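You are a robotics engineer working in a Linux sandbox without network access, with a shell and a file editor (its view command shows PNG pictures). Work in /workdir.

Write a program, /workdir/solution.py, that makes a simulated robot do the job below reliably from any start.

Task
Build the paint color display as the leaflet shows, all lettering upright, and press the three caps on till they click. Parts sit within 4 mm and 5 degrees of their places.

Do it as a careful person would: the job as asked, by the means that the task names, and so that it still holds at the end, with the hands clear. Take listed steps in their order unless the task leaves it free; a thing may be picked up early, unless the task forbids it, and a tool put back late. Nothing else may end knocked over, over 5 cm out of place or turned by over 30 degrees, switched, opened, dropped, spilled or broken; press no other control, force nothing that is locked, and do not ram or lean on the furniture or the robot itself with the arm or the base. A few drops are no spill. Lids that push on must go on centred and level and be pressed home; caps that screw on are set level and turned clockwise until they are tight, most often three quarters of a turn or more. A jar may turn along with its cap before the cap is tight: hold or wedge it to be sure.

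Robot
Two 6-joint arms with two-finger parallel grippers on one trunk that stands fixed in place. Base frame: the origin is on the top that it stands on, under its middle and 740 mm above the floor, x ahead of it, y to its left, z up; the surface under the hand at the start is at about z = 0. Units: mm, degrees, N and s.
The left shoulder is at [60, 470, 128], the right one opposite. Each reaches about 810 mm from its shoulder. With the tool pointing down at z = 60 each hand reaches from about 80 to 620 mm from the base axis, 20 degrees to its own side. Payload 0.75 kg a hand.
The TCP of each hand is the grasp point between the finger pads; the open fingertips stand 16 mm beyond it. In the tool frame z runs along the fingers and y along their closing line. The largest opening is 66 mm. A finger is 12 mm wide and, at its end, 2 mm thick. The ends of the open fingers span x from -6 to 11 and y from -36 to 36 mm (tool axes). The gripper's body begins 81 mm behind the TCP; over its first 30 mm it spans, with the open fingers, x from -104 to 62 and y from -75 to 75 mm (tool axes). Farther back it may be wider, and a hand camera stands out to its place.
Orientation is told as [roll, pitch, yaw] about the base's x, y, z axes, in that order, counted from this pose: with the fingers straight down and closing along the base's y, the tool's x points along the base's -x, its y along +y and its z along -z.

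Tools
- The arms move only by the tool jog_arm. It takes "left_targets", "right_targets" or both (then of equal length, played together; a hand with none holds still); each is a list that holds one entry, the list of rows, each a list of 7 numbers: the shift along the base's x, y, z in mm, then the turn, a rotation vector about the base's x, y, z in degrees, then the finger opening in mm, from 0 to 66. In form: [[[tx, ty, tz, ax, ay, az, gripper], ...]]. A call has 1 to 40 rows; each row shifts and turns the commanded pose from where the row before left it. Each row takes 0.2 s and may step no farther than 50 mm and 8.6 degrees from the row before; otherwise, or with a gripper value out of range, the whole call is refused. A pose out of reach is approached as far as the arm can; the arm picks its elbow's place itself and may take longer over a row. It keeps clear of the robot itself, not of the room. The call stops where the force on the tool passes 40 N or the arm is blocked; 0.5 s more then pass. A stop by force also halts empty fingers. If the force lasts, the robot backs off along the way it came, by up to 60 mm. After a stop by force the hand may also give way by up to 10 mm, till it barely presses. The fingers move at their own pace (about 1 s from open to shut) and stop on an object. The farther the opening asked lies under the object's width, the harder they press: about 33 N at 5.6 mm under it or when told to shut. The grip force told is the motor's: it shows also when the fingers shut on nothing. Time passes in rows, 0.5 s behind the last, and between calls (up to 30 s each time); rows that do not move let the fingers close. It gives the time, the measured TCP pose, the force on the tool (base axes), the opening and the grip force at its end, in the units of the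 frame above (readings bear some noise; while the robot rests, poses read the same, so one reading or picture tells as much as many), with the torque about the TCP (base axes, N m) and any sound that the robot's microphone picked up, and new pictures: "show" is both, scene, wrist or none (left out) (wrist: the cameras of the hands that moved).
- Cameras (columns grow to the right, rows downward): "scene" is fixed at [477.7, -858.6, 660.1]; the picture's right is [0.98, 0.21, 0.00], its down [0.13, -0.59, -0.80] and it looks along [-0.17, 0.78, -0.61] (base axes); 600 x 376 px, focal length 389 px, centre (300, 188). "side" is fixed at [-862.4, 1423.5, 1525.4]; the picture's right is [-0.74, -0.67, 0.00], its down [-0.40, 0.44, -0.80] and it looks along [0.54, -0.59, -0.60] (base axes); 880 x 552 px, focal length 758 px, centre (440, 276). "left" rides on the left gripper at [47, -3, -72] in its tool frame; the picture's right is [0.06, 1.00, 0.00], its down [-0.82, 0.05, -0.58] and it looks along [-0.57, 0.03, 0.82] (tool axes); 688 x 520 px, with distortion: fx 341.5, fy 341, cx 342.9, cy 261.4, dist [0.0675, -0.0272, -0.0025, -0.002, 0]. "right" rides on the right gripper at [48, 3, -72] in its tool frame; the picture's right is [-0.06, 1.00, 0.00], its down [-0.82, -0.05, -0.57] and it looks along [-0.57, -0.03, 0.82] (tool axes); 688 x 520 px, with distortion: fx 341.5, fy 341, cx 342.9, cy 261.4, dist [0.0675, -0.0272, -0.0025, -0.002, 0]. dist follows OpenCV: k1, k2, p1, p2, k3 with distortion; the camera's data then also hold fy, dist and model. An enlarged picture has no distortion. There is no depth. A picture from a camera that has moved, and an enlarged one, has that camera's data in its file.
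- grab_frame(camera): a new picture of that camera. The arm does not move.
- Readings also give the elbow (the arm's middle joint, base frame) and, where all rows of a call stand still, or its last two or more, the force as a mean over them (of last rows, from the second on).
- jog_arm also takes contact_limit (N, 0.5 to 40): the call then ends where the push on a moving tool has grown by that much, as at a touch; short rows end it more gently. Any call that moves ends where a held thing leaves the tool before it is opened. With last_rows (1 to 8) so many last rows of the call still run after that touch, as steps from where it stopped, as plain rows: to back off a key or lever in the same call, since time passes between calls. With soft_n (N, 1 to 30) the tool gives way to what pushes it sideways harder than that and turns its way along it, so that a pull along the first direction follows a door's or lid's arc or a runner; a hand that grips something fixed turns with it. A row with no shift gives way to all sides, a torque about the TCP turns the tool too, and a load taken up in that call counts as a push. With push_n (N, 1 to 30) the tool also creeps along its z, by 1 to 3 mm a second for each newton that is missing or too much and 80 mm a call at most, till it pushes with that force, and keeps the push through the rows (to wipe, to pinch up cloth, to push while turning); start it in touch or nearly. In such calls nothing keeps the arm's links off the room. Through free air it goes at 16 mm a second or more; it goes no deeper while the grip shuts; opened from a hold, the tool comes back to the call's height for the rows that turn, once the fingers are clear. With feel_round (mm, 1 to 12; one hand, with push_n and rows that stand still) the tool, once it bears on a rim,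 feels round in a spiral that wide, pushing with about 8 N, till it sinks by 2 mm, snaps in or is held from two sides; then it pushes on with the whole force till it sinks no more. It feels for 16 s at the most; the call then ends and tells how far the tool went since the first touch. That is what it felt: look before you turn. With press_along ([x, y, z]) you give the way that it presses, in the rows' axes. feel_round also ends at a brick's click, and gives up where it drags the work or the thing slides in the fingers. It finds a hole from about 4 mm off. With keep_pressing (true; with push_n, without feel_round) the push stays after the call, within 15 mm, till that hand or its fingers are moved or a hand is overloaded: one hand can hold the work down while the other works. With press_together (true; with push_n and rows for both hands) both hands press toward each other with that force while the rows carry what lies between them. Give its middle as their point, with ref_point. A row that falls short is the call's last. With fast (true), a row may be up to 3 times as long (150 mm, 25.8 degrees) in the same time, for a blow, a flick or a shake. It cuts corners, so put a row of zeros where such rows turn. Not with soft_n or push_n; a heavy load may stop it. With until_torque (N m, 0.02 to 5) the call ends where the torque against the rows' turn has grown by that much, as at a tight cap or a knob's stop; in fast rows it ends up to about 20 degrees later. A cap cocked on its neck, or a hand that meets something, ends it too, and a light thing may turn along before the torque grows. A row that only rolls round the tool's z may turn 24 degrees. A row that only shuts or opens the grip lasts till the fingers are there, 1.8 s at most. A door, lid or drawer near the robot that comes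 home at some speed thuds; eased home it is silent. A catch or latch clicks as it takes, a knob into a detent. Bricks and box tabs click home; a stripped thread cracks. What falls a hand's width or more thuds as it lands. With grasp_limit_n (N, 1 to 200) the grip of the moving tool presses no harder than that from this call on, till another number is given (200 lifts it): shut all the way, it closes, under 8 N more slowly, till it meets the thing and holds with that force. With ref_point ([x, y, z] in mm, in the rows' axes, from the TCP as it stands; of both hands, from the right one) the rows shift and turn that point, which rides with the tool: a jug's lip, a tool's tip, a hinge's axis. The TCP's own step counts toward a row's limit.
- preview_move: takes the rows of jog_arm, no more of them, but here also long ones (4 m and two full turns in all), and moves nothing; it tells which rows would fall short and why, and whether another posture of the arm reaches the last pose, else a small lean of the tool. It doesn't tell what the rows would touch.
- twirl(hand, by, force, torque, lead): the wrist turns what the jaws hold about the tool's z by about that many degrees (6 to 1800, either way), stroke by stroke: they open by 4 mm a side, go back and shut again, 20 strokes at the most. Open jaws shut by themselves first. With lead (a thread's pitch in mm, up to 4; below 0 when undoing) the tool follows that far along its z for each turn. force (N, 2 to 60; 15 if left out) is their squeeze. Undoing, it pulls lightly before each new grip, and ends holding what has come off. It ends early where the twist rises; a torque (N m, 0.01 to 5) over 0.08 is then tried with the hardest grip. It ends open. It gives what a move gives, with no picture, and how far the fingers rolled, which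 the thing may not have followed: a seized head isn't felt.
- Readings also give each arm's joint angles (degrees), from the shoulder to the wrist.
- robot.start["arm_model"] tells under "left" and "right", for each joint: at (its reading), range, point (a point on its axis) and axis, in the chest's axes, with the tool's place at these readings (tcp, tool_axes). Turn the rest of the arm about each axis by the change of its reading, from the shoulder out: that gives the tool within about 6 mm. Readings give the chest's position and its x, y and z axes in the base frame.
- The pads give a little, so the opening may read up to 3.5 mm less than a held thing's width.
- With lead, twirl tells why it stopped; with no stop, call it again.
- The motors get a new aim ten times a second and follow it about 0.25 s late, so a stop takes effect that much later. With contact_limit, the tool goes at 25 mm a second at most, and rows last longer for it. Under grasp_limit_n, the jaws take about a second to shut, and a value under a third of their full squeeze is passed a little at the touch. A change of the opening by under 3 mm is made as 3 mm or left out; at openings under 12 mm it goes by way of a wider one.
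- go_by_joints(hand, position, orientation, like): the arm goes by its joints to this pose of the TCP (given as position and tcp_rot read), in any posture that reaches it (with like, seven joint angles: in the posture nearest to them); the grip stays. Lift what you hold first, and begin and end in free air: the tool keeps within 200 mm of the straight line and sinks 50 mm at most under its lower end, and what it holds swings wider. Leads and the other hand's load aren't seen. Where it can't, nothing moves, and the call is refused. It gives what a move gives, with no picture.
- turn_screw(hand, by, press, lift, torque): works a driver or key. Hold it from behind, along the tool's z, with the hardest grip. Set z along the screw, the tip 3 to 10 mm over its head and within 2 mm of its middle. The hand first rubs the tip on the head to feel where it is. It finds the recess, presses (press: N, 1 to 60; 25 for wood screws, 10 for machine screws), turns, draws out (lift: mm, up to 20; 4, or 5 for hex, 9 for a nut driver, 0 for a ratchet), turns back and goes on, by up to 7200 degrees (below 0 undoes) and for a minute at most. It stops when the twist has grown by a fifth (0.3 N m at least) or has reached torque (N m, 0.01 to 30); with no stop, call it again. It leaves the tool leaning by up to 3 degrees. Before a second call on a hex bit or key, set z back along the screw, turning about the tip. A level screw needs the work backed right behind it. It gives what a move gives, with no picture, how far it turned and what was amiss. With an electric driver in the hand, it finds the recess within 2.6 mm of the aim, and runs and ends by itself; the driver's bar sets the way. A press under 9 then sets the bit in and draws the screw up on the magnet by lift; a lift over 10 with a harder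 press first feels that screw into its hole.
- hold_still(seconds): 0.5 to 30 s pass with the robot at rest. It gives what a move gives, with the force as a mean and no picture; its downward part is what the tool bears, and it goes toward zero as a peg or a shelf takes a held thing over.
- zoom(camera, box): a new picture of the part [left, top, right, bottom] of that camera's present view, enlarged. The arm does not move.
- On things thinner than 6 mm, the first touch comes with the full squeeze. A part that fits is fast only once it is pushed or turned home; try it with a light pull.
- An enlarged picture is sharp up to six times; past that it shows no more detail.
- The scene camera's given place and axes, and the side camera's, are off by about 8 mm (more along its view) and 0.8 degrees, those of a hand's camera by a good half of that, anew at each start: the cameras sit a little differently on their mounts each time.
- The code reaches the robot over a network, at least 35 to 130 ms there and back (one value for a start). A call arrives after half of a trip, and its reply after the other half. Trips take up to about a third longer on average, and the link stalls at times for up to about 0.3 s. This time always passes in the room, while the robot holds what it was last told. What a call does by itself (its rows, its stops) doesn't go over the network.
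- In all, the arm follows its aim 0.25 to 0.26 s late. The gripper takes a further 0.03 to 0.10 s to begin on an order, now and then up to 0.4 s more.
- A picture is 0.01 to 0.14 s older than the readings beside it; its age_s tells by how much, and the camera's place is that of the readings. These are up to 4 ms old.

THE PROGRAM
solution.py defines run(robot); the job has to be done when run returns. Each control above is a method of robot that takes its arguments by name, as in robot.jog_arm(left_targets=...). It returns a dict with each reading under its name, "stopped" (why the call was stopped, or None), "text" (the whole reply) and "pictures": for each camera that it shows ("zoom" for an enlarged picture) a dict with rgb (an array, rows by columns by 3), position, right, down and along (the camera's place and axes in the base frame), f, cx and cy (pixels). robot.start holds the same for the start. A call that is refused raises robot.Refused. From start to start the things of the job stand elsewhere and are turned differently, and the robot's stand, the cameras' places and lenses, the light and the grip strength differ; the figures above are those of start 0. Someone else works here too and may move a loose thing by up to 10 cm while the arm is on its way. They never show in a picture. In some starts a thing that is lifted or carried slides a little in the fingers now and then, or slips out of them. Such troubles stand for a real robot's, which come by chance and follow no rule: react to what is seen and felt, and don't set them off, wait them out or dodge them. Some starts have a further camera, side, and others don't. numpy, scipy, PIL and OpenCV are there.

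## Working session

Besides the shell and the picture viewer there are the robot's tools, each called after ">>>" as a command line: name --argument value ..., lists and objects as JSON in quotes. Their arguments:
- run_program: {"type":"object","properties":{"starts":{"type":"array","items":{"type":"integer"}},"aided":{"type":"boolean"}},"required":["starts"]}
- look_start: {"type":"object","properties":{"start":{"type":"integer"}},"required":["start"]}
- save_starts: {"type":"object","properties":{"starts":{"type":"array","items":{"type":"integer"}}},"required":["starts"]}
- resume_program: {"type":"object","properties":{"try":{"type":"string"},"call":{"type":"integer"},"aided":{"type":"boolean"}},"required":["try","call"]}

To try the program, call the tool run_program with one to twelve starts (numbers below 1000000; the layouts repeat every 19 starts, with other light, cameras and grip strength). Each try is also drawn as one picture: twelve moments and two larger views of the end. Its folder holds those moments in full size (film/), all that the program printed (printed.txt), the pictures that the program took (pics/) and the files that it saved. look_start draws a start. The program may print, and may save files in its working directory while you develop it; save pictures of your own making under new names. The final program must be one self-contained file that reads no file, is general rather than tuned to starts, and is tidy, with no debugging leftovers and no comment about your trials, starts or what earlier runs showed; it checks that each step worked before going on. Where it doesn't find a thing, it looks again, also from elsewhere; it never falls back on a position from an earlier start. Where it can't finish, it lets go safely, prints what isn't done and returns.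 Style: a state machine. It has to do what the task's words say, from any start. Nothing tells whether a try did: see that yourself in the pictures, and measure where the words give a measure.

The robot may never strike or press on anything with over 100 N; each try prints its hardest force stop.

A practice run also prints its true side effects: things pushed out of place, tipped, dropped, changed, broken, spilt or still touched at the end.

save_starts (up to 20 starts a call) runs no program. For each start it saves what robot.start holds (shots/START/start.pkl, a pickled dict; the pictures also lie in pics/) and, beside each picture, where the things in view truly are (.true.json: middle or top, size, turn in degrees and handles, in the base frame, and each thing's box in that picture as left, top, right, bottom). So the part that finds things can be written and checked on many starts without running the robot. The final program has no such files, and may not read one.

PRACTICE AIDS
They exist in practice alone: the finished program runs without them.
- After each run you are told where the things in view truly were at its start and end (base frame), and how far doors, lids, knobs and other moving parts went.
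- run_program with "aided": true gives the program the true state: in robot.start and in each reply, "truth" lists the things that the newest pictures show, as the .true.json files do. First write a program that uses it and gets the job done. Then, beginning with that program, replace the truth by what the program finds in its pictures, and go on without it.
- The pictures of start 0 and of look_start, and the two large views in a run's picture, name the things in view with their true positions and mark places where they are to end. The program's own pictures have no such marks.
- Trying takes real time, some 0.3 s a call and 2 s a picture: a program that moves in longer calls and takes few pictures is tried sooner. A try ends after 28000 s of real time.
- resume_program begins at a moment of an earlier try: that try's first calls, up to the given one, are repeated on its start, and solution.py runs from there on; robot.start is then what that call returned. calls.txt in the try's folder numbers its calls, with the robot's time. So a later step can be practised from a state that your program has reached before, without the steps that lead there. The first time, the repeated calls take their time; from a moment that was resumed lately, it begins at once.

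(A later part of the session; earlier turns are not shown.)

```bash
cd /workdir; ls; ls src dev; wc -l src/*; md5sum solution.py /tmp/solution_v1.py; diff -r src /tmp/src_v1
```

```text
dev
pics
runs
shots
solution.py
src
start0
dev:
__pycache__
b.sh
bel
build.py
cal1.pkl
cmp.py
ed.py
ends.py
fit0.py
hooks.py
kin.py
lib.py
log.sh
main.py
mkbel.py
mont.py
off.py
ov.py
ovs.py
pfit.py
st.sh
tdrop.py
tops.py
tplan.py
truth.txt
xlib.py

src:
00_head.py
10_geometry.py
20_kinematics.py
30_shapes.py
40_belief.py
50_vision.py
55_finding.py
57_eyes.py
60_motion.py
70_space.py
75_planning.py
80_skills.py
85_handling.py
87_fitting.py
90_job.py
    27 src/00_head.py
   135 src/10_geometry.py
   103 src/20_kinematics.py
   185 src/30_shapes.py
   175 src/40_belief.py
   160 src/50_vision.py
   174 src/55_finding.py
   257 src/57_eyes.py
   197 src/60_motion.py
   102 src/70_space.py
   292 src/75_planning.py
   157 src/80_skills.py
   180 src/85_handling.py
   199 src/87_fitting.py
   233 src/90_job.py
  2576 total
a139c8bad733d6e65e187ec9531dfc7b  solution.py
edcca536bd1806c8e0124c543fedd49b  /tmp/solution_v1.py
diff -r src/55_finding.py /tmp/src_v1/55_finding.py
112c112
<         return area @ own / (area @ shown + 1e-9), area @ shown / (area.sum() + 1e-9)
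---
>         return area @ own / (area @ shown + 1e-9), area @ shown / area.sum()
diff -r src/90_job.py /tmp/src_v1/90_job.py
19,20c19
<             except Exception as trouble:    # a Setback, a refused call or a failed computation
<                 say('' if isinstance(trouble, Setback) else __import__('traceback').format_exc())
---
>             except (Setback, self.robot.Refused) as trouble:
97d95
<             meant = self.plan
100,101d97
<             if meant.way == "seat" and self.plan.way != "seat":
<                 self.failed.append(meant.first)
```

```bash
cd /workdir; cat src/90_job.py src/85_handling.py
```

```text
# ---------------------------------------------------------------------------- the state machine

class Job:
    """Each state is a method that does one step and returns the next state."""

    PATIENCE = 20    # how many tries and setbacks one part may cost

    def __init__(self, robot):
        self.robot, self.worker = robot, Worker(robot)
        self.belief, self.plinth, self.seats = self.worker.belief, self.worker.plinth, self.worker.seats
        self.plan, self.fitting = None, None
        self.strays, self.failed, self.effort = [], [], collections.Counter()
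        self.state = self.survey

    def run(self):
        while self.state:
            try:
                self.state = self.state()
            except Exception as trouble:    # a Setback, a refused call or a failed computation
                say('' if isinstance(trouble, Setback) else __import__('traceback').format_exc())
                print(trouble)
                self.state = {self.let_go: self.finish, self.finish: self.report}.get(self.state, self.recover)

    @property
    def seat(self):
        """The first seat that is still empty."""
        return next((seat for seat in self.seats if seat.thing is None), None)

    def _loose(self):
        seated = [seat.thing for seat in self.seats]
        return [thing for thing in self.worker.parts if thing.known and thing not in seated]

    def _held(self):
        return self.worker.held("left") or self.worker.held("right")

    def _planner(self, thing, **options):
        return Planner(self.belief, self.plinth, thing, failed=self.failed, **options)

    def _later(self, thing):
        """A planner for the time when the display has grown to where a part is due."""
        due = max(k for k, seat in enumerate(self.seats) if seat.name == thing.name)
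        T = self.belief.where(self.plinth)
        return self._planner(thing, more=[SHAPES[seat.kind].boxes.at(T @ seat.place) for seat in self.seats[:due]])

    def _aside(self, thing):
        return self._later(thing).aside(self._planner(thing).picks())

    @staticmethod
    def _ease(planner):
        return min([hold.cost for hold in planner.picks()], default=50.0)

    def _hindrance(self, thing):
        """A loose part that rests on the given one, or else keeps the fingers from it."""
        boxes = thing.shape.boxes.at(self.belief.where(thing))
        near = {other: other.shape.boxes.at(self.belief.where(other)) for other in self._loose()
                if other is not thing and other.kind != "post"}
        for other, its in near.items():
            if its.centre[0, 2] > boxes.centre[0, 2] + 3 and its.gap(boxes.at(shift(Z * 12))) < -2:
                return other
        if self.plan.cost > 12:
            ease = self._ease(self._planner(thing))
            freeing = (other for other, its in near.items() if its.gap(boxes, 60) < 60
                       and self._ease(self._planner(thing, without=[other])) < ease - 3)
            hemming = (other for other, its in near.items() if self.plan.cost == np.inf and its.gap(boxes) < 25)
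            return next(itertools.chain(freeing, hemming), None)
        return None

    # -- the states

    def survey(self):
        self.worker.survey()
        for _ in range(2):
            if self.worker.eyes.missing():
                self.worker.survey(again=True)
        self.belief.surveyed = True
        return self.look_ahead if self.plinth.known else self.let_go

    def look_ahead(self):
        """Notes the parts that the growing display would hem in."""
        plinth = self.plinth.shape.boxes.at(self.belief.where(self.plinth))
        for thing in self._loose():
            if thing.kind != "post" and thing.shape.boxes.at(self.belief.where(thing)).gap(plinth, 100) < 100:
                if self._ease(self._later(thing)) > max(self._ease(self._planner(thing)) + 1.5, 3.0):
                    self.strays.append(thing)
        return self.choose

    def choose(self):
        """Decides what to do next, from what the hands hold and which seat is next."""
        self.worker.note_losses()
        seat, held, self.fitting = self.seat, self._held(), None
        if seat is None:
            return self.finish
        if self.effort["tries"] > self.PATIENCE:
            return self.let_go
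        due = [thing for thing in self._loose() if thing.name == seat.name]
        if held:
            meant = self.plan
            self.plan = self._planner(held).plan(seat) if held in due and held not in self.strays else None
            self.plan = self.plan if self.plan and self.plan.cost < np.inf else self._aside(held)
            if meant.way == "seat" and self.plan.way != "seat":
                self.failed.append(meant.first)
        elif not due or self.effort["searches"] < 1 and self.worker.eyes.missing():
            return self.search
        elif self.strays:
            self.plan = self._aside(self.strays[0])
            if self.plan.cost == np.inf or not self.plan.thing.known:
                self.strays.pop(0)
                return self.choose
        else:
            self.plan = min((self._planner(thing).plan(seat) for thing in due), key=lambda plan: plan.cost)
        hindrance = None if held else self._hindrance(self.plan.thing)
        if hindrance and self.effort[hindrance] < 2:
            self.effort[hindrance] += 1
            self.strays.insert(0, hindrance)
            return self.choose
        if self.plan.cost < np.inf:
            ways = {"seat": self.hover, "air": self.hand_over, "table": self.set_down}
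            return ways[self.plan.way] if held else self.pick
        if not held and self._planner(self.plan.thing).picks():
            self.effort["tries"] += 2
            self.strays.insert(0, self.plan.thing)
            return self.choose
        if self.plan.thing.parent is None:
            return self.drag
        raise Setback(f"no way to move the {self.plan.thing.name}")

    def search(self):
        self.effort.update(searches=1, tries=2)
        for thing in self.worker.eyes.missing():
            if thing.tumbled:
                self.worker.search_round(thing)
        if self.worker.eyes.missing():
            self.worker.survey(again=True)
        return self.choose

    def drag(self):
        self.effort["tries"] += 1
        self.worker.drag(self.plan.thing)
        return self.choose

    def pick(self):
        self.effort["tries"] += 1
        self.worker.take(self.plan.thing, self.plan.first)
        return self.choose

    def hand_over(self):
        self.effort["tries"] += 1
        giver = self.plan.first
        self.worker.make_room(giver.hand, [self.plan.place @ giver.grip.tool])
        self.worker.go(giver.hand, self.plan.place @ giver.grip.tool)
        self.worker.take(self.plan.thing, self.plan.second)
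        return self.choose

    def set_down(self):
        self.worker.set_down(self.plan.thing, self.plan.place)
        if self.plan.thing in self.strays:
            self.strays = [thing for thing in self.strays if thing is not self.plan.thing]
            self.effort["tries"] -= 1
        return self.choose

    def hover(self):
        self.fitting = Fitting(self.worker, self.plan.thing, self.seat)
        self.fitting.hover()
        return self.enter

    def enter(self):
        self.fitting.enter()
        return self.lower

    def lower(self):
        self.fitting.lower()
        return self.check

    def check(self):
        """The part has to be seen in its seat, and a cap has to have clicked."""
        seat, fitting = self.seat, self.fitting
        if not fitting.behold():
            self.worker.find_display()
            if not fitting.behold():
                if fitting.clicked:
                    print("the display has come apart")
                    return self.let_go
                self.belief.lose(fitting.thing)
                raise Setback(f"the {seat.name} is not in its place")
        say('CHECK', fitting.offset() / [1, 1, 1, DEG, DEG, DEG])
        if not fitting.home:
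            self.effort.update(tries=1, presses=1)
            print(f"the {seat.name} is not home yet")
            return self.press if seat.kind != "post" and self.effort["presses"] % 3 else self.choose
        seat.thing, self.failed, self.effort = fitting.thing, [], collections.Counter()
        return self.choose

    def press(self):
        self.fitting.press()
        return self.check

    def recover(self):
        """After a setback: notes what was lost, gets the hands free, and shuns the hold that failed."""
        self.effort["tries"] += 1
        if self.effort["tries"] > self.PATIENCE + 2:
            return self.let_go
        if self.plan and self.plan.first:
            self.failed.append(self.plan.second if self.plan.way == "air" and self._held() else self.plan.first)
        self.worker.note_losses()
        self.worker.back_off()
        fitting = self.fitting
        if fitting:
            self.worker.find_display()
            off = (self.belief.where(fitting.thing) - fitting.seat.pose(self.belief, self.plinth))[:2, 3]
            if not (fitting.thing.known or fitting.left) and np.linalg.norm(off) < 10:
                fitting.leave()    # it may have fallen into its guides
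                return self.check
        return self.choose if self.belief.surveyed else self.survey

    def let_go(self):
        """Puts down what is still held."""
        held = self._held()
        plan = held and self._aside(held)
        if plan and plan.cost < np.inf:
            self.worker.set_down(held, plan.place)
        return self.finish

    def finish(self):
        self.worker.park()
        return self.report

    def report(self):
        missing = [seat.name for seat in self.seats if seat.thing is None]
        print("not done: " + ", ".join(missing) if missing else "the display is built")


def run(robot):
    Job(robot).run()
# ---------------------------------------------------------------------------- handling the parts

class Worker(Scout):
    """Picks, passes and sets down parts; raises a Setback where that does not work."""

    def examine(self, hand, thing):
        """Measures a loose or held part with a hand's camera; says whether it was made out."""
        belief, eyes = self.belief, self.eyes
        if thing.parent in HANDS:
            seen = eyes.review(eyes.wide(hand), thing)
        else:
            scan, unseen = eyes.study(hand)
            seen = thing not in unseen and eyes.review(scan, thing)
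        if thing.tumbled:
            belief.loosen(thing, spread(2.5, 4))
        elif thing.kind in LETTERED and thing.parent is None:
            belief.loosen(thing, in_own_axes(spread([4, 4, 0.7], [1.5, 1.5, 2.5]), thing.local))
        scan = eyes.close(hand, apply(belief.where(thing), thing.shape.skin[0]), 15)
        seen = scan and eyes.track(scan, thing) or seen
        if seen and thing.parent is None:
            eyes.settle(thing)
        if seen and scan and thing.kind in LETTERED:
            eyes.read_upright(scan, thing)
        return seen and thing not in eyes.unread

    def _stand_off(self, hand, thing, tool):
        """Goes to where the hand's camera sees a part from behind the pose for taking it."""
        belief, space = self.belief, Space(self.belief, hand, other_arm=thing.parent in HANDS)
        points = apply(inv(tool) @ belief.where(thing), thing.shape.skin[0])
        backs = [tool @ shift([share * np.clip(points[:, 0].max() - 32, 0, 95), 0, -BACK]) for share in (1, 0.5, 0)]
        back = next((T for T in backs if space.cost(T, 38.0) < 3), backs[-1])
        self.make_room(hand, [tool, back])
        q = belief.joints_for(hand, back)
        roomy = (opening for opening in (OPEN, 50.0) if q is not None and space.clearance(q, opening) > 10)
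        self.go_with(hand, back, next(roomy, 38.0))

    def _locate(self, hand, thing):
        """Looks at a part from other sides, and gives it up for lost if it does not show."""
        used = [self.belief.where(self.belief.camera[hand])[:3, 3]]
        for _ in range(2):
            if self.watch_thing(hand, thing, used) and self.examine(hand, thing):
                return
        holder = thing.parent
        if holder not in (None, self.plinth, *HANDS) and holder in self.eyes.study(hand)[1]:
            for lost in self.belief.things:
                lost.known &= holder not in (lost, lost.parent)
        elif holder not in HANDS:
            self.belief.lose(thing)
        raise Setback(f"the {thing.name} is not where it was")

    def take(self, thing, hold):
        """Grips a part that rests somewhere or is in the other hand, unless it has moved too far."""
        belief, arms, hand, grip = self.belief, self.arms, hold.hand, hold.grip
        planned, giver, opening = belief.where(thing) @ grip.tool @ hold.skew, thing.parent, grip.width + hold.spare

        def moved():
            far, turned = apart(planned, belief.where(thing) @ grip.tool @ hold.skew)
            return far > 14 or turned > 12 * DEG

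        if giver in HANDS:
            belief.loosen(thing, in_own_axes(spread([1.5, 0.1, 1.5], [0.2, 2.5, 0.2]), thing.local))
        self._stand_off(hand, thing, planned)
        if not self.examine(hand, thing):
            self._locate(hand, thing)
            if not moved():
                self._stand_off(hand, thing, planned)
                self.examine(hand, thing)
        if moved():
            return
        tool, pad = belief.where(thing) @ grip.tool @ hold.skew, PAD[None, :3, 3]
        arms.set_grip(hand, opening)
        corners = [belief.tool(hand), tool @ shift(Z * -55), tool @ shift(Z * -24), shift(Z * 4) @ tool]
        legs = [arms.line(hand, *corners[k:k + 2], pace) for k, pace in enumerate((14, 9, 5))]
        if hold.spare < SPARE or not np.allclose(hold.skew, np.eye(4)):
            arms.follow(hand, legs[0] + legs[1])
            arms.align(hand, corners[2], pad, 0.8)
            arms.slide(hand, corners[3], 3)
        else:
            arms.follow(hand, sum(legs, []))
        short = (inv(belief.tool(hand)) @ corners[3])[:3, 3]
        if short[2] > 7 or np.linalg.norm(short) > 13:
            raise Setback(f"the {hand} hand met something on its way to the {thing.name}")
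        arms.align(hand, tool, pad, 1.2, tries=3)
        arms.swing(hand, pad, (tool @ PAD)[2, 3])
        miss = untwist(inv(belief.tool(hand) @ inv(hold.skew)) @ belief.where(thing) @ grip.tool)
        width = arms.set_grip(hand, 0.0)
        if not grip.width - 4.5 < width < grip.width + 2:
            arms.set_grip(hand, opening)
            raise Setback(f"the fingers missed the {thing.name}")
        local = twist(miss * [1, 0, 1, 0, 1, 0]) @ inv(grip.tool)    # the fingers centre and square it
        belief.put(thing, hand, local, in_own_axes(spread([1.0, 0.15, 1.0], [0.4, 2.0, 0.4]), local))
        thing.width = width
        if giver in HANDS:
            arms.set_grip(giver, belief.opening[giver] + SPARE)
            arms.slide(giver, belief.tool(giver) @ shift(Z * -50), 8, free=False)
        else:
            self.lift(hand, 38.0)

    def note_losses(self):
        """Gives up for lost what has slipped out of the fingers."""
        for thing in self.parts:
            if thing.parent in HANDS and self.belief.opening[thing.parent] < thing.width - 3:
                print(f"the {thing.name} has slipped out")
                self.belief.lose(thing)

    def back_off(self):
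        """Gets both hands free of whatever they are touching or close to."""
        for hand in HANDS:
            if self.held(hand):
                self.lift(hand)
            elif Space(self.belief, hand).clearance(self.belief.joints[hand], self.belief.opening[hand]) < 8:
                self.withdraw(hand)

    def release(self, hand, least):
        """Opens the fingers by at least so many mm, and wider where there is room for them."""
        belief, space = self.belief, Space(self.belief, hand, [self.held(hand)])
        openings = np.minimum(belief.opening[hand] + 1.5 + np.linspace(28, least, 5), OPEN)
        rooms = [min(finger_boxes(opening).at(belief.tool(hand)).gap(space.solids), 12) for opening in openings]
        self.arms.relax(hand)
        self.arms.set_grip(hand, next(opening for opening, room in zip(openings, rooms) if room > rooms[-1] - 0.7))

    def set_down(self, thing, spot):
        belief, arms, hand = self.belief, self.arms, thing.parent
        tool, pad = spot @ inv(thing.local), PAD[None, :3, 3]
        self.make_room(hand, [tool])
        self.go(hand, shift(Z * 35) @ tool)
        arms.slide(hand, shift(Z * 5) @ tool, 6)
        arms.align(hand, tool, pad, 3.0, tries=2)
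        arms.swing(hand, pad, (tool @ PAD)[2, 3] - 3)
        rested = shift((belief.where(thing) - spot)[:3, 3] * [1, 1, 0]) @ spot
        self.release(hand, SPARE)
        belief.put(thing, None, rested, in_own_axes(spread([2.5, 2.5, 0.3], [0.2, 0.2, 2.5]), rested))
        self.withdraw(hand)

    def touch(self, thing, spot, steps):
        """Sets the shut fingertips on a spot on top of a part, with room for some steps; gives the hand."""
        arms, tip = self.arms, FINGERTIP[None, :3, 3]
        hand, tool = Planner(self.belief, self.plinth, thing).touching(spot, steps)
        self.make_room(hand, [tool])
        self.go_with(hand, shift(Z * 25) @ tool, 0.0)
        arms.slide(hand, shift(Z * 9) @ tool, 5)
        arms.align(hand, tool, tip, 0.8, 8)
        arms.swing(hand, tip, spot[2] - 2)
        return hand

    def drag(self, thing):
        """Draws a part out of a corner, with the fingertips on its top."""
        before = self.belief.where(thing)
        self._locate("left" if before[1, 3] > 0 else "right", thing)
        T, step = self.belief.where(thing), Planner(self.belief, self.plinth, thing).way_clear()
        if apart(before, T)[0] > 12:
            return
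        top = T[:3, 3] + Z * (thing.shape.size / 2 / (abs(T[2, :3]) + 1e-9)).min()
        hand = self.touch(thing, top, [step / 2, step])
        self.belief.lose(thing)
        thing.local = shift(step) @ T
        self.arms.push(hand, 8, step)
        self.withdraw(hand)

    def track_display(self, scan):
        """Tracks plinth, posts and rail; says whether any of them was seen."""
        frame = [self.plinth] + [seat.thing for seat in self.seats if seat.thing and seat.kind in ("post", "rail")]
        return any([self.eyes.track(scan, thing) for thing in frame])

    def unsettle(self, shove, lean):
        """Allows for the plinth having been shoved by some mm and the posts tipped by some degrees."""
        self.belief.loosen(self.plinth, spread([shove, shove, 0], [0, 0, 0.4 * shove]))
        foot = adjoint(shift(Z * POST_FOOT))
        for seat in self.seats:
            if seat.thing and seat.kind == "post":
                self.belief.loosen(seat.thing, foot @ spread(0, lean) @ foot.T)

    def find_display(self):
        """Measures the display anew, after something may have struck it."""
        self.unsettle(6.0, 1.2)
        points = apply(self.belief.where(self.plinth), [(x, 0, z) for x in (-135, 135) for z in (-17, 170)])
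        for camera in [*self.fixed_cameras, *HANDS]:
            scan = self.eyes.close(camera, points, 30)
            if scan:
                self.track_display(scan)
```

```bash
cd /workdir; cat src/00_head.py src/30_shapes.py src/40_belief.py src/50_vision.py
```

```text
"""Builds the paint color display with two arms.

The readings of the arms are some millimetres and degrees off, so one Kalman filter holds the
errors of arms and cameras together with the poses of all things.  It is fed by fitting the
edges of the things' known shapes to pictures.  A state machine (class Job) takes the leaflet's
steps in their order: find the part, plan a grip, pick, hand over if need be, align under the
other hand's camera, insert, and check.  Lengths are in mm, angles in radians.
"""
import collections
import functools
import heapq
import itertools

import cv2
import numpy as np
from scipy.spatial.transform import Rotation

HANDS = ("left", "right")
OTHER = {"left": "right", "right": "left"}
SIDE = {"left": 1, "right": -1}
X, Y, Z = np.eye(3)
DEG = np.pi / 180
OPEN = 66.0


class Setback(Exception):
    """A step did not work out; the state machine decides how to go on."""
# ---------------------------------------------------------------------------- shapes of the things

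class Shape:
    """A thing's boxes, its straight edges, and the point clouds of its round pieces."""

    def __init__(self, size):
        self.size = np.array(size, float)
        self.spans, self.slanted, self.edges, self.rounds = [], [], [], []
        self.mark = None

    def boxes(self):
        return Boxes.join([Boxes.of(*self.spans), *self.slanted])

    def skin(self):
        """Points spread over the surface, with normals as long as the area that each stands for."""
        rng, boxes, count = np.random.default_rng(0), self.mark or self.boxes, 240
        areas = 4 * boxes.half.prod(1)[:, None] / boxes.half
        k, face = np.divmod(rng.choice(areas.size, count, p=areas.ravel() / areas.sum()), 3)
        normals = np.eye(3)[face] * (1 if self.mark else rng.choice([-1, 1], (count, 1)))
        points = np.where(normals, normals, rng.uniform(-1, 1, (count, 3))) * np.maximum(boxes.half[k] - 0.5, 0)
        points, normals = ((boxes.axes[k] @ v[..., None])[..., 0] for v in (points, normals))
        if not self.edges:
            normals = unit(points)
            points = normals * (self.size / 2 - 1)
        return boxes.centre[k] + points, normals * 2 * areas.sum() / count

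    def solid(self, *span):
        self.spans.append(span)
        return self

    def edge(self, start, end, normal, other_normal, bevel=0.0, doubt=0.1):
        self.edges.append(np.r_[start, end, normal, other_normal, bevel, doubt])
        return self

    def block(self, *span, bevels=(0.0, 0.0, 0.0), foot_doubt=0.5):
        """A box with the bevels of its foot, upright and top edges; shadows blur those at the foot."""
        ends = np.reshape(span, (3, 2)).astype(float)
        for along, i, j in itertools.product(range(3), (0, 1), (0, 1)):
            a, b = (along + 1) % 3, (along + 2) % 3
            start, end = ends[:, 0].copy(), ends[:, 1].copy()
            start[a] = end[a] = ends[a, i]
            start[b] = end[b] = ends[b, j]
            level = int(start[2] == ends[2, 1]) + int(end[2] == ends[2, 1])
            self.edge(start, end, np.eye(3)[a] * (2 * i - 1), np.eye(3)[b] * (2 * j - 1),
                      bevels[level], 0.1 if level else foot_doubt)
        return self.solid(*span)

    def rim(self, corners, normal=Z, doubt=0.5):
        for start, end in zip(corners, np.roll(corners, -1, 0)):
            self.edge(start, end, normal, normal, 0.0, doubt)
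        return self

    def slot(self, x, y, z, length, width):
        return self.rim(np.array([(x + a * length / 2, y + b * width / 2, z)
                                  for a, b in ((-1, -1), (1, -1), (1, 1), (-1, 1))]))

    def lathe(self, profile):
        """A convex piece turned about z from (radius, z) pairs."""
        angles = np.arange(32) * np.pi / 16
        self.rounds.append(np.array([(r * np.cos(a), r * np.sin(a), z) for r, z in profile for a in angles]))
        return self

    def outline(self, eye, pitch):
        """Points, about `pitch` apart, on the edges that face the eye.

        Each row holds the point, the edge's direction, the way out of the silhouette (zero on
        an inner edge), the edge's number and its doubt in mm.
        """
        rows = []
        for number, edge in enumerate(self.edges):
            start, end, n1, n2 = edge[:12].reshape(4, 3)
            sight = unit(eye - (start + end) / 2)
            facing = (n1 @ sight > 0.03, n2 @ sight > 0.03)
            if not any(facing):
                continue
            along, out, inset = unit(end - start), np.zeros(3), (n1 + n2) / 2
            if not all(facing):
                out = unit(np.cross(along, sight))
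                out *= np.sign(out @ inset)
                inset = n2 if out @ n1 > out @ n2 else n1
            count = int(np.clip(np.linalg.norm(end - start) / pitch, 1, 40))
            points = start + np.outer((np.arange(count) + 1) / (count + 1), end - start) - inset * edge[12]
            rows.append(np.c_[points, np.tile(np.r_[along, out, number, edge[13]], (count, 1))])
        for number, cloud in enumerate(self.rounds):
            sight = unit(cloud.mean(0) - eye)
            across = np.linalg.svd(sight[None])[2][1:]
            flat = (cloud - eye) @ across.T / ((cloud - eye) @ sight)[:, None] * 1000
            hull = cloud[cv2.convexHull(flat.astype(np.float32), returnPoints=False).ravel()]
            hull = np.vstack([hull, hull[:1]])
            way = np.r_[0, np.cumsum(np.linalg.norm(np.diff(hull @ across.T, axis=0), axis=1))]
            count = int(np.clip(2 * way[-1] / pitch, 16, 48))
            stations = (np.arange(count)[:, None] + [0.2, 0.5, 0.8]) * way[-1] / count
            before, points, after = np.array([np.interp(stations, way, c) for c in hull.T]).transpose(2, 1, 0)
            along = unit((after - before) @ across.T @ across)
            out = np.cross(along, sight)
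            out *= np.sign(((points - cloud.mean(0)) * out).sum(1))[:, None]
            numbers = len(self.edges) + 4 * number + np.arange(count) * 4 // count
            rows.append(np.c_[points, along, out, numbers, np.full(count, 0.15)])
        return np.vstack(rows) if rows else np.zeros((0, 11))


# Origins lie in the middle of each thing, with x along its length and z up.
POST_PITCH, POST_ROW, SLOT_ROW, SLOT_DEPTH, PLINTH_TOP = 100.0, 14.0, -32.0, 12.0, 17.0
TENON, POST_BODY, PIN = 23.0, 130.0, 23.0
POST_FOOT = TENON - 88.0
POST_TOP = POST_FOOT + POST_BODY
HOLDER_PITCH, HOLDER_ROW, HOLDER_TOP = 66.0, 24.0, 14.4
TRAY_SLOTS = [(108.0 * i, 42.0 * j) for i in (-0.5, 0.5) for j in (-1.5, -0.5, 0.5, 1.5)]
TRAY_FLOOR = 6.0
SHEET, PLAN_HEIGHT = turn(X * 60 * DEG), 43.5


def plank_shape(length, thickness, height, bevels):
    return Shape((length, thickness, height)).block(
        -length / 2, length / 2, -thickness / 2, thickness / 2, -height / 2, height / 2, bevels=bevels, foot_doubt=0.3)


def plinth_shape():
    shape = Shape((270, 100, 34)).block(-135, 135, -50, 50, -17, 17, foot_doubt=1.0)
    for k in (-1, 0, 1):
        shape.slot(k * POST_PITCH, POST_ROW, 16.2, 18.6, 12.6)
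    return shape.slot(0, SLOT_ROW, 16.2, 122, 9.6)


def holder_shape():
    shape = Shape((190, 100, 2 * HOLDER_TOP)).block(-95, 95, -50, 50, -HOLDER_TOP, HOLDER_TOP, foot_doubt=1.0)
    return shape.slot(0, -28, HOLDER_TOP - 0.8, 122, 9.6)


def tray_shape():
    shape = Shape((220, 164, 16)).block(-110, 110, -82, 82, -8, 8, foot_doubt=1.0)
    for x, y in TRAY_SLOTS:
        shape.slot(x, y, 7.2, 90.4, 11.2)
    return shape


def post_shape():
    shape = Shape((24, 22, 176))
    shape.block(-12, 12, -11, -5.7, POST_FOOT, POST_TOP, bevels=(0.2, 0.2, 0.2), foot_doubt=0.3)
    shape.block(-12, 12, 5.7, 11, POST_FOOT, POST_TOP, bevels=(0.2, 0.2, 0.2), foot_doubt=0.3)
    shape.edges = [edge for edge in shape.edges if 11 in abs(edge[[1, 4]])]
    shape.solid(-5.5, 5.5, -5.7, 5.7, POST_FOOT, POST_TOP)
    shape.block(-9, 9, -6, 6, -88, POST_FOOT, bevels=(1.8, 0.0, 0.0))
    shape.solid(-3.5, 3.5, -3.5, 3.5, POST_TOP, 88)
    return shape.lathe([(4, POST_TOP), (4, 82), (3, 86), (1.5, 88)])


def rail_shape():
    return Shape((240, 28, 12)).block(-120, 120, -14, 14, -6, 6, foot_doubt=0.3)


def cap_shape():
    return Shape((23, 23, 23)).solid(-10, 10, -10, 10, -11.5, 11.5).lathe(
        [(9, -11.5), (11.5, -7.4), (11.5, 3.5), (8.6, 9.3), (3.5, 11.5)])


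def leaflet_shape():
    """The sheet on its easel, from the middle of its dark plan view, by which it is found."""
    shape = Shape((138, 25, 44))
    for x0, x1, y0, y1 in ((-336, 84, -44.7, 257.3), (-69, 69, -25.2, 25.2)):
        corners = apply(SHEET, [(x0, y0, 0), (x1, y0, 0), (x1, y1, 0), (x0, y1, 0)])
        shape.rim(corners, SHEET[:3, 2], doubt=1.0)
    shape.solid(-336, 84, -18, 168, -PLAN_HEIGHT, 4 - PLAN_HEIGHT)
    for z in np.arange(0, 201, 40):
        shape.solid(-326, 74, z * 0.577 + 6, 163, z - 40, z)
    shape.slanted.append(Boxes.of((-336, 84, -44.7, 257.3, -4, -0.5)).at(SHEET))
    shape.mark = Boxes.of((-69, 69, -25.2, 25.2, -0.1, 0.1)).at(SHEET)
    return shape


def fingers_shape():
    """The edges of the open fingers that stand out in their own hand's picture."""
    shape = Shape((12, 66, 60))
    for mirror, (start, end, out) in itertools.product(np.array([(1, 1, 1), (1, -1, 1)]), (
            ((-3.77, 33.34, 14), (-19.9, 37.92, -30), -X), ((-2, 33.44, 16.56), (6.5, 33.44, 16.56), Z - Y),
            ((7.71, 34.33, 14), (13.32, 47.6, -15), X))):
        shape.edge(start * mirror, end * mirror, -Z, Z + 0.3 * out * mirror)
    return shape


SHAPES = {"plinth": plinth_shape(), "holder": holder_shape(), "tray": tray_shape(), "leaflet": leaflet_shape(),
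          "post": post_shape(), "rail": rail_shape(), "cap": cap_shape(), "fingers": fingers_shape(),
          "slat": plank_shape(88, 10, 32, (0.8, 0.5, 0.8)), "sign": plank_shape(120, 8, 32, (1.0, 0.0, 1.4))}
# ---------------------------------------------------------------------------- belief

class Frame:
    """A pose relative to a parent frame, with its six places in the filter's state."""

    def __init__(self, name, parent, local, index, kind=None):
        self.name, self.parent, self.local, self.index, self.kind = name, parent, local, index, kind
        self.shape = SHAPES.get(kind)
        self.known, self.tumbled = False, False    # a tumbled part may lie any way, and on anything
        self.width = 0.0    # the fingers' opening while they hold it


class Belief:
    """A Kalman filter over the errors of arms and cameras and the poses of the things.

    A parent is None (the table), a hand's name (its tool) or another frame.  Each joint is off
    by a fixed offset, a sag under its load, and a drift that fades as the arm moves on.
    """

    OFFSET = np.array([1.2, 1.2, 1.2, 3.5, 3.0, 3.0]) * DEG
    SAG = np.array([0.0, 0.3, 0.3, 0.4, 0.4, 0.0]) * DEG
    DRIFT = np.array([0.08, 0.08, 0.1, 0.2, 0.2, 0.2]) * DEG

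    def __init__(self, start):
        self.P, self.surveyed = np.zeros((0, 0)), False
        self.things, self.base, self.camera, self.mount, self.fingers = [], {}, {}, {}, {}
        self.error, self.error_index, self.joints, self.opening = {}, {}, {}, {}
        for hand in HANDS:
            tool = read_tool(start, hand)
            self.joints[hand], self.opening[hand] = read_joints(start, hand), start[hand + "_gripper_width"]
            self.error[hand] = np.zeros((3, 6))
            self.error_index[hand] = self._extend(np.diag(np.r_[self.OFFSET, self.SAG, self.DRIFT] ** 2))
            self.base[hand] = self._frame(hand, None, shift(SHOULDER[hand]), spread(1.5, 0.15))
            self.mount[hand] = inv(tool) @ read_camera(start["pictures"][hand])
            self.camera[hand] = self._frame(hand, hand, self.mount[hand], spread([3.5, 3.5, 7], 0.4))
            self.fingers[hand] = self._frame(hand, hand, np.eye(4), spread(0.3, 0.15), "fingers")
        for name, picture in start["pictures"].items():
            if name in ("scene", "side"):
                self.camera[name] = self._frame(name, None, read_camera(picture), spread([8, 8, 16], 0.8))

    def _extend(self, covariance):
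        index = slice(len(self.P), len(self.P) + len(covariance))
        self.P = np.pad(self.P, (0, len(covariance)))
        self.P[index, index] = covariance
        return index

    def _frame(self, name, parent, local, covariance, kind=None):
        return Frame(name, parent, local, self._extend(covariance), kind)

    def add(self, name, kind):
        self.things.append(self._frame(name, None, np.eye(4), spread(1.0, 1.0), kind))
        return self.things[-1]

    def take_joints(self, hand, q):
        """Takes new joint readings; the drift of each joint fades with the way gone."""
        way = abs(q - self.joints[hand])
        keep = np.exp(-(way + 0.3 * way.max()) / 0.6 - 0.002)
        index = np.arange(len(self.P))[self.error_index[hand]][12:]
        self.error[hand][2] *= keep
        self.P[index] *= keep[:, None]
        self.P[:, index] *= keep
        self.P[index, index] += (1 - keep ** 2) * self.DRIFT ** 2
        self.joints[hand] = q

    @staticmethod
    def _loads(hand, q):
        _, _, tool, axes, points = links(hand, q)
        levers = np.cross(apply(tool, Z * -100) - points, -Z)
        return (levers * axes).sum(1) / [1, 400, 300, 100, 100, 1]

    def joint_error(self, hand, q):
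        offset, sag, drift = self.error[hand]
        return offset + sag * self._loads(hand, q) + drift

    def true_links(self, hand, q=None):
        """As links(), with the errors known so far."""
        q = self.joints[hand] if q is None else q
        B = self.base[hand].local @ shift(-SHOULDER[hand])
        upper, fore, tool, axes, points = links(hand, q + self.joint_error(hand, q))
        return B @ upper, B @ fore, B @ tool, axes @ B[:3, :3].T, apply(B, points)

    def tool(self, hand, q=None):
        return self.true_links(hand, q)[2]

    def joints_for(self, hand, T):
        """The joint readings at which the tool truly has the pose T, or None."""
        q = inverse(hand, shift(SHOULDER[hand]) @ inv(self.base[hand].local) @ T)
        return None if q is None else q - self.joint_error(hand, q - self.error[hand][0])

    def where(self, frame):
        if frame is None:
            return np.eye(4)
        return self.tool(frame) if frame in HANDS else self.where(frame.parent) @ frame.local

    def _jacobian(self, frame):
        """How the state moves a frame, as a twist in the table's axes."""
        if frame is None:
            return np.zeros((6, len(self.P)))
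        if frame in HANDS:
            axes, points = self.true_links(frame)[3:]
            columns = np.c_[np.cross(points, axes), axes].T
            J = self._jacobian(self.base[frame])
            J[:, self.error_index[frame]] = np.c_[columns, columns * self._loads(frame, self.joints[frame]), columns]
            return J
        J = self._jacobian(frame.parent)
        J[:, frame.index] = adjoint(self.where(frame))
        return J

    def relative(self, frame, origin):
        """A frame's pose seen from another, and how the state moves it along its own axes."""
        T = self.where(frame)
        return inv(self.where(origin)) @ T, adjoint(inv(T)) @ (self._jacobian(frame) - self._jacobian(origin))

    def doubt(self, frame, origin):
        J = self.relative(frame, origin)[1]
        return J @ self.P @ J.T

    def put(self, thing, parent, local, covariance):
        """Forgets what was known of a thing and gives it a new pose."""
        self.P[thing.index] = self.P[:, thing.index] = 0
        self.P[thing.index, thing.index] = covariance
        thing.parent, thing.local, thing.known = parent, local, True
        thing.tumbled &= parent is None

    def turn_round(self, thing, T):
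        """Turns a thing by T into another pose in which it looks much the same."""
        A = adjoint(inv(T))
        self.P[thing.index] = A @ self.P[thing.index]
        self.P[:, thing.index] = self.P[:, thing.index] @ A.T
        thing.local = thing.local @ T

    def lose(self, thing):
        """Forgets where a thing is; its last pose stays as a hint for the search."""
        thing.parent, thing.local, thing.known, thing.tumbled = None, self.where(thing), False, True

    def loosen(self, thing, covariance):
        self.P[thing.index, thing.index] += covariance

    def correct(self, frame, origin, seen, information):
        """Takes in a fit: `seen` is the best relative pose given the prior and a picture."""
        for _ in range(3):
            T, J = self.relative(frame, origin)
            PJ = self.P @ J.T
            self._step(PJ @ np.linalg.solve(J @ PJ, untwist(inv(T) @ seen)))
        self.P -= PJ @ np.linalg.solve(information @ J @ PJ + np.eye(6), information) @ PJ.T
        self.P = (self.P + self.P.T) / 2

    def constrain(self, frame, origin, T, covariance):
        """Takes in that a relative pose is T, to within a covariance."""
        expected, prior = self.relative(frame, origin)[0], self.doubt(frame, origin)
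        x = prior @ np.linalg.solve(prior + covariance, untwist(inv(expected) @ T))
        self.correct(frame, origin, expected @ twist(x), np.linalg.inv(covariance))

    def _step(self, dx):
        for hand in HANDS:
            self.error[hand] += dx[self.error_index[hand]].reshape(3, 6)
        for frame in [*self.base.values(), *self.camera.values(), *self.fingers.values(), *self.things]:
            frame.local = frame.local @ twist(dx[frame.index])

    def arm_boxes(self, hand, q=None, opening=None):
        upper, fore, tool = self.true_links(hand, q)[:3]
        gripper = gripper_boxes(self.opening[hand] if opening is None else opening)
        return Boxes.join([UPPER_BOX.at(upper), FORE_BOX.at(fore), gripper.at(tool)])

    def thing_boxes(self, without=()):
        return Boxes.join(thing.shape.boxes.at(self.where(thing))
                          for thing in self.things if thing.known and thing not in without)

    def screens(self, camera, thing):
        """All that may hide a thing from a camera."""
        if thing.kind == "fingers":
            return Boxes.of()
        arms = [finger_boxes(self.opening[hand]).at(self.tool(hand)) if hand == camera
                else self.arm_boxes(hand) for hand in HANDS]
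        return Boxes.join([self.thing_boxes([thing]), MAST, ARM_FEET, *arms])
# ---------------------------------------------------------------------------- fitting edges

class View:
    """A picture, freed of distortion."""

    def __init__(self, camera, picture):
        self.camera, self.f = camera, picture["f"]
        self.centre = np.array([picture["cx"], picture["cy"]])
        self.rgb = np.ascontiguousarray(picture["rgb"])
        self.size = np.array(self.rgb.shape[1::-1])
        self.valid = np.ones(self.rgb.shape[:2], np.uint8)
        if picture.get("dist") is not None:
            K = np.array([[self.f, 0, self.centre[0]], [0, self.f, self.centre[1]], [0, 0, 1]])
            lens = K.copy()
            lens[1, 1] = picture.get("fy", self.f)
            dist = np.asarray(picture["dist"], float)
            self.rgb, self.valid = (cv2.undistort(image, lens, dist, None, K) for image in (self.rgb, self.valid))
        self.valid = cv2.erode(self.valid, np.ones((7, 7)), borderValue=0) > 0
        self.tones = cv2.GaussianBlur(np.sqrt(self.rgb.astype(np.float32) + 8), (0, 0), 0.7)
        red, green, blue = cv2.split(np.log(cv2.GaussianBlur(self.rgb.astype(np.float32), (0, 0), 1.0) + 4))
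        self.tints = cv2.merge([red - green, blue - green, (red + green + blue) / 3])

    def pixels(self, points):
        """Where points, given in the camera's frame, lie in the picture."""
        return points[..., :2] / np.maximum(points[..., 2:], 1.0) * self.f + self.centre

    def rays(self, pixels):
        flat = (np.asarray(pixels, float) - self.centre) / self.f
        return np.concatenate([flat, np.ones(flat.shape[:-1] + (1,))], -1)

    def read(self, image, pixels):
        """The image's values at the nearest pixels."""
        u, v = np.moveaxis(np.clip(pixels + 0.5, 0, self.size - 1).astype(int), -1, 0)
        return image[v, u]

    def steps(self, pixels, normals, reach, count):
        """The strongest steps of colour along each normal: their offsets and strengths."""
        across, along = np.arange(-reach - 2, reach + 3), np.arange(-2, 3) * 1.2
        grid = (pixels[:, None, None] + across[:, None, None] * normals[:, None, None]
                + along[:, None] * (normals[:, None, None, ::-1] * [1, -1]))
        grid = grid.reshape(len(pixels), -1, 2).astype(np.float32)
        profile = cv2.remap(self.tones, grid, None, cv2.INTER_LINEAR, borderMode=cv2.BORDER_REPLICATE)
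        profile = profile.reshape(len(pixels), len(across), len(along), 3).mean(2)
        slope = np.linalg.norm(profile[:, 2:] - profile[:, :-2], axis=2)
        before, here, after = slope[:, :-2], slope[:, 1:-1], slope[:, 2:]
        peaks = np.where((here >= before) & (here > after), here, 0)
        exact = np.clip((before - after) / np.minimum(2 * (before - 2 * here + after), -1e-6), -0.5, 0.5)
        best = np.argsort(-peaks, 1)[:, :count]
        return best - reach + np.take_along_axis(exact, best, 1), np.take_along_axis(peaks, best, 1)


class Fit:
    """Fits a thing's edges to a view.  Poses are those of the thing in the camera's frame."""

    def __init__(self, scan, thing, slack=0.0):
        belief, view, self.slack = scan.belief, scan.view, slack
        self.belief, self.view, self.thing, self.mask = belief, view, thing, scan.mask(thing)
        self.camera = belief.camera[view.camera]
        self.expected = belief.relative(thing, self.camera)[0]
        self.prior = belief.doubt(thing, self.camera) + slack
        self.screens = belief.screens(view.camera, thing).at(inv(belief.where(self.camera))).grown(0.5)
        self.pose, self.information, self.support, self.count = self.expected, None, 0.0, 0
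        self.filled = self.shown = 1.0

    def _sample(self):
        """Lays points on the visible edges, with their normals in the picture and the Jacobian."""
        view, T, shape = self.view, self.pose, self.thing.shape
        scale = view.f / max(np.linalg.norm(T[:3, 3]), 80.0)
        eye = inv(T)[:3, 3]
        rows = shape.outline(eye, max(5 / scale, 2.0))
        points = apply(T, rows[:, :3])
        pixels = view.pixels(points)
        keep = (points[:, 2] > 25) & view.read(view.valid, pixels)
        if keep.any():
            keep[keep] = ~(self.screens.hide(np.zeros(3), points[keep], 2.5)
                           | shape.boxes.grown(-0.9).hide(eye, rows[keep, :3]) & bool(shape.edges))
        tangents = view.pixels(points + 0.1 * rows[:, 3:6] @ T[:3, :3].T) - pixels
        keep &= np.linalg.norm(tangents, axis=1) > 0.025 * scale
        rows, points, self.pixels = rows[keep], points[keep], pixels[keep]
        self.normals = unit(tangents[keep])[:, ::-1] * [1, -1]
        slope = np.c_[self.normals, -(self.normals * points[:, :2]).sum(1) / points[:, 2]]
        slope = (slope * view.f / points[:, 2:]) @ T[:3, :3]
        self.J = np.c_[slope, np.cross(rows[:, :3], slope)]
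        self.outward = np.sign((slope * rows[:, 6:9]).sum(1))
        self.edge = rows[:, 9].astype(int)
        self.bias = np.hypot(0.25, rows[:, 10] * view.f / points[:, 2])
        self.count = len(rows)
        return self.count >= 10

    def _likeness(self, offsets):
        """How well the colours on both sides of each step suit the edge, from 0 to 1."""
        sides = offsets[..., None] + [-4, -2, 2, 4]
        own = self.view.read(self.mask, self.pixels[:, None, None] + sides[..., None] * self.normals[:, None, None])
        before, after, outward = own[..., :2].mean(2), own[..., 2:].mean(2), self.outward[:, None]
        return np.where(outward, np.maximum(outward * (before - after), 0), np.minimum(before, after))

    def _search(self, covariance, starts, rng):
        """Moves the pose to where most edge points meet a step, trying from many starts."""
        extent = np.sqrt(((self.J @ covariance) * self.J).sum(1))
        reach = int(np.clip(3 * np.percentile(extent, 92) + 3, 4, 90))
        offsets, strength = self.view.steps(self.pixels, self.normals, reach, 3 if reach < 12 else 6)
        clear = np.clip((strength - 0.12) / 0.5, 0, 1) ** 0.7 * (0.8 + 0.2 * np.minimum(strength / 3, 1))
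        worth = clear * (0.35 + 0.65 * self._likeness(offsets))
        x = rng.multivariate_normal(np.zeros(6), covariance, starts, method="cholesky") * 1.2
        x[0] = 0
        stiffness, pull = np.linalg.inv(self.prior), untwist(inv(self.pose) @ self.expected)
        share = np.bincount(self.edge)[self.edge]
        outer = (self.J[:, :, None] * self.J[:, None]).reshape(-1, 36)
        for width in np.geomspace(max(reach / 6, 1.2), 0.7, 7):
            miss = offsets[None] - (x @ self.J.T)[..., None]
            match = worth / (1 + miss ** 2 / (width ** 2 + 2 * self.bias[:, None] ** 2)) ** 2
            choice = match.argmax(2)[..., None]
            match, miss = (np.take_along_axis(a, choice, 2)[..., 0] for a in (match, miss))
            weight = match / (0.3 * width ** 2 + 0.5 * share * self.bias ** 2)
            information = (weight @ outer).reshape(-1, 6, 6)
            force = (weight * miss) @ self.J + (pull - x) @ stiffness
            x += np.linalg.solve(information + stiffness, force[..., None])[..., 0]
        score = (match / np.sqrt(share)).sum(1) - 0.25 * (((x - pull) @ stiffness) * (x - pull)).sum(1)
        best = score.argmax()
        self.pose, self.information = self.pose @ twist(x[best]), information[best]
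        self.match = (clear / (1 + (offsets - (self.J @ x[best])[:, None]) ** 2
                               / (0.8 + 2 * self.bias[:, None] ** 2)) ** 2).max(1)
        self.support = self.match.mean()

    def vagueness(self):
        """By how many pixels the thing's edges may be off; None if they are out of sight."""
        return np.median(np.sqrt(((self.J @ self.prior) * self.J).sum(1))) if self._sample() else None

    def run(self, start=None):
        """Searches round the expected pose, or near a given one; returns the edges' support."""
        rng, covariance = np.random.default_rng(0), self.prior
        if start is not None:
            sight = np.r_[unit(inv(start)[:3, 3]), 0, 0, 0]
            near = spread(1.5 + 0.04 * self.thing.shape.size, 3.0) + np.outer(sight, sight) * 15 ** 2
            gain = near @ np.linalg.inv(near + self.prior)
            self.pose, covariance = start @ twist(gain @ untwist(inv(start) @ self.expected)), near - gain @ near
        for starts, narrowing in ((120, 1.0), (30, 0.1), (10, 0.01), (1, 1e-4)):
            if not self._sample():
                self.support = 0.0
                break
            self._search((covariance + covariance.T) * narrowing / 2 + spread(1e-3, 1e-3), starts, rng)
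        return self.support

    @property
    def surprise(self):
        """How far the fit lies from the expected pose, in standard deviations."""
        x = untwist(inv(self.expected) @ self.pose)
        return np.sqrt(x @ np.linalg.solve(self.prior, x))

    @property
    def posterior(self):
        return np.linalg.inv(self.information + np.linalg.inv(self.prior))

    @property
    def merit(self):
        return self.support * self.filled ** 2 * np.sqrt(self.count) - 0.1 * self.surprise ** 2

    def accept(self):
        self.belief.loosen(self.thing, self.slack)
        self.belief.correct(self.thing, self.camera, self.pose, self.information)
```

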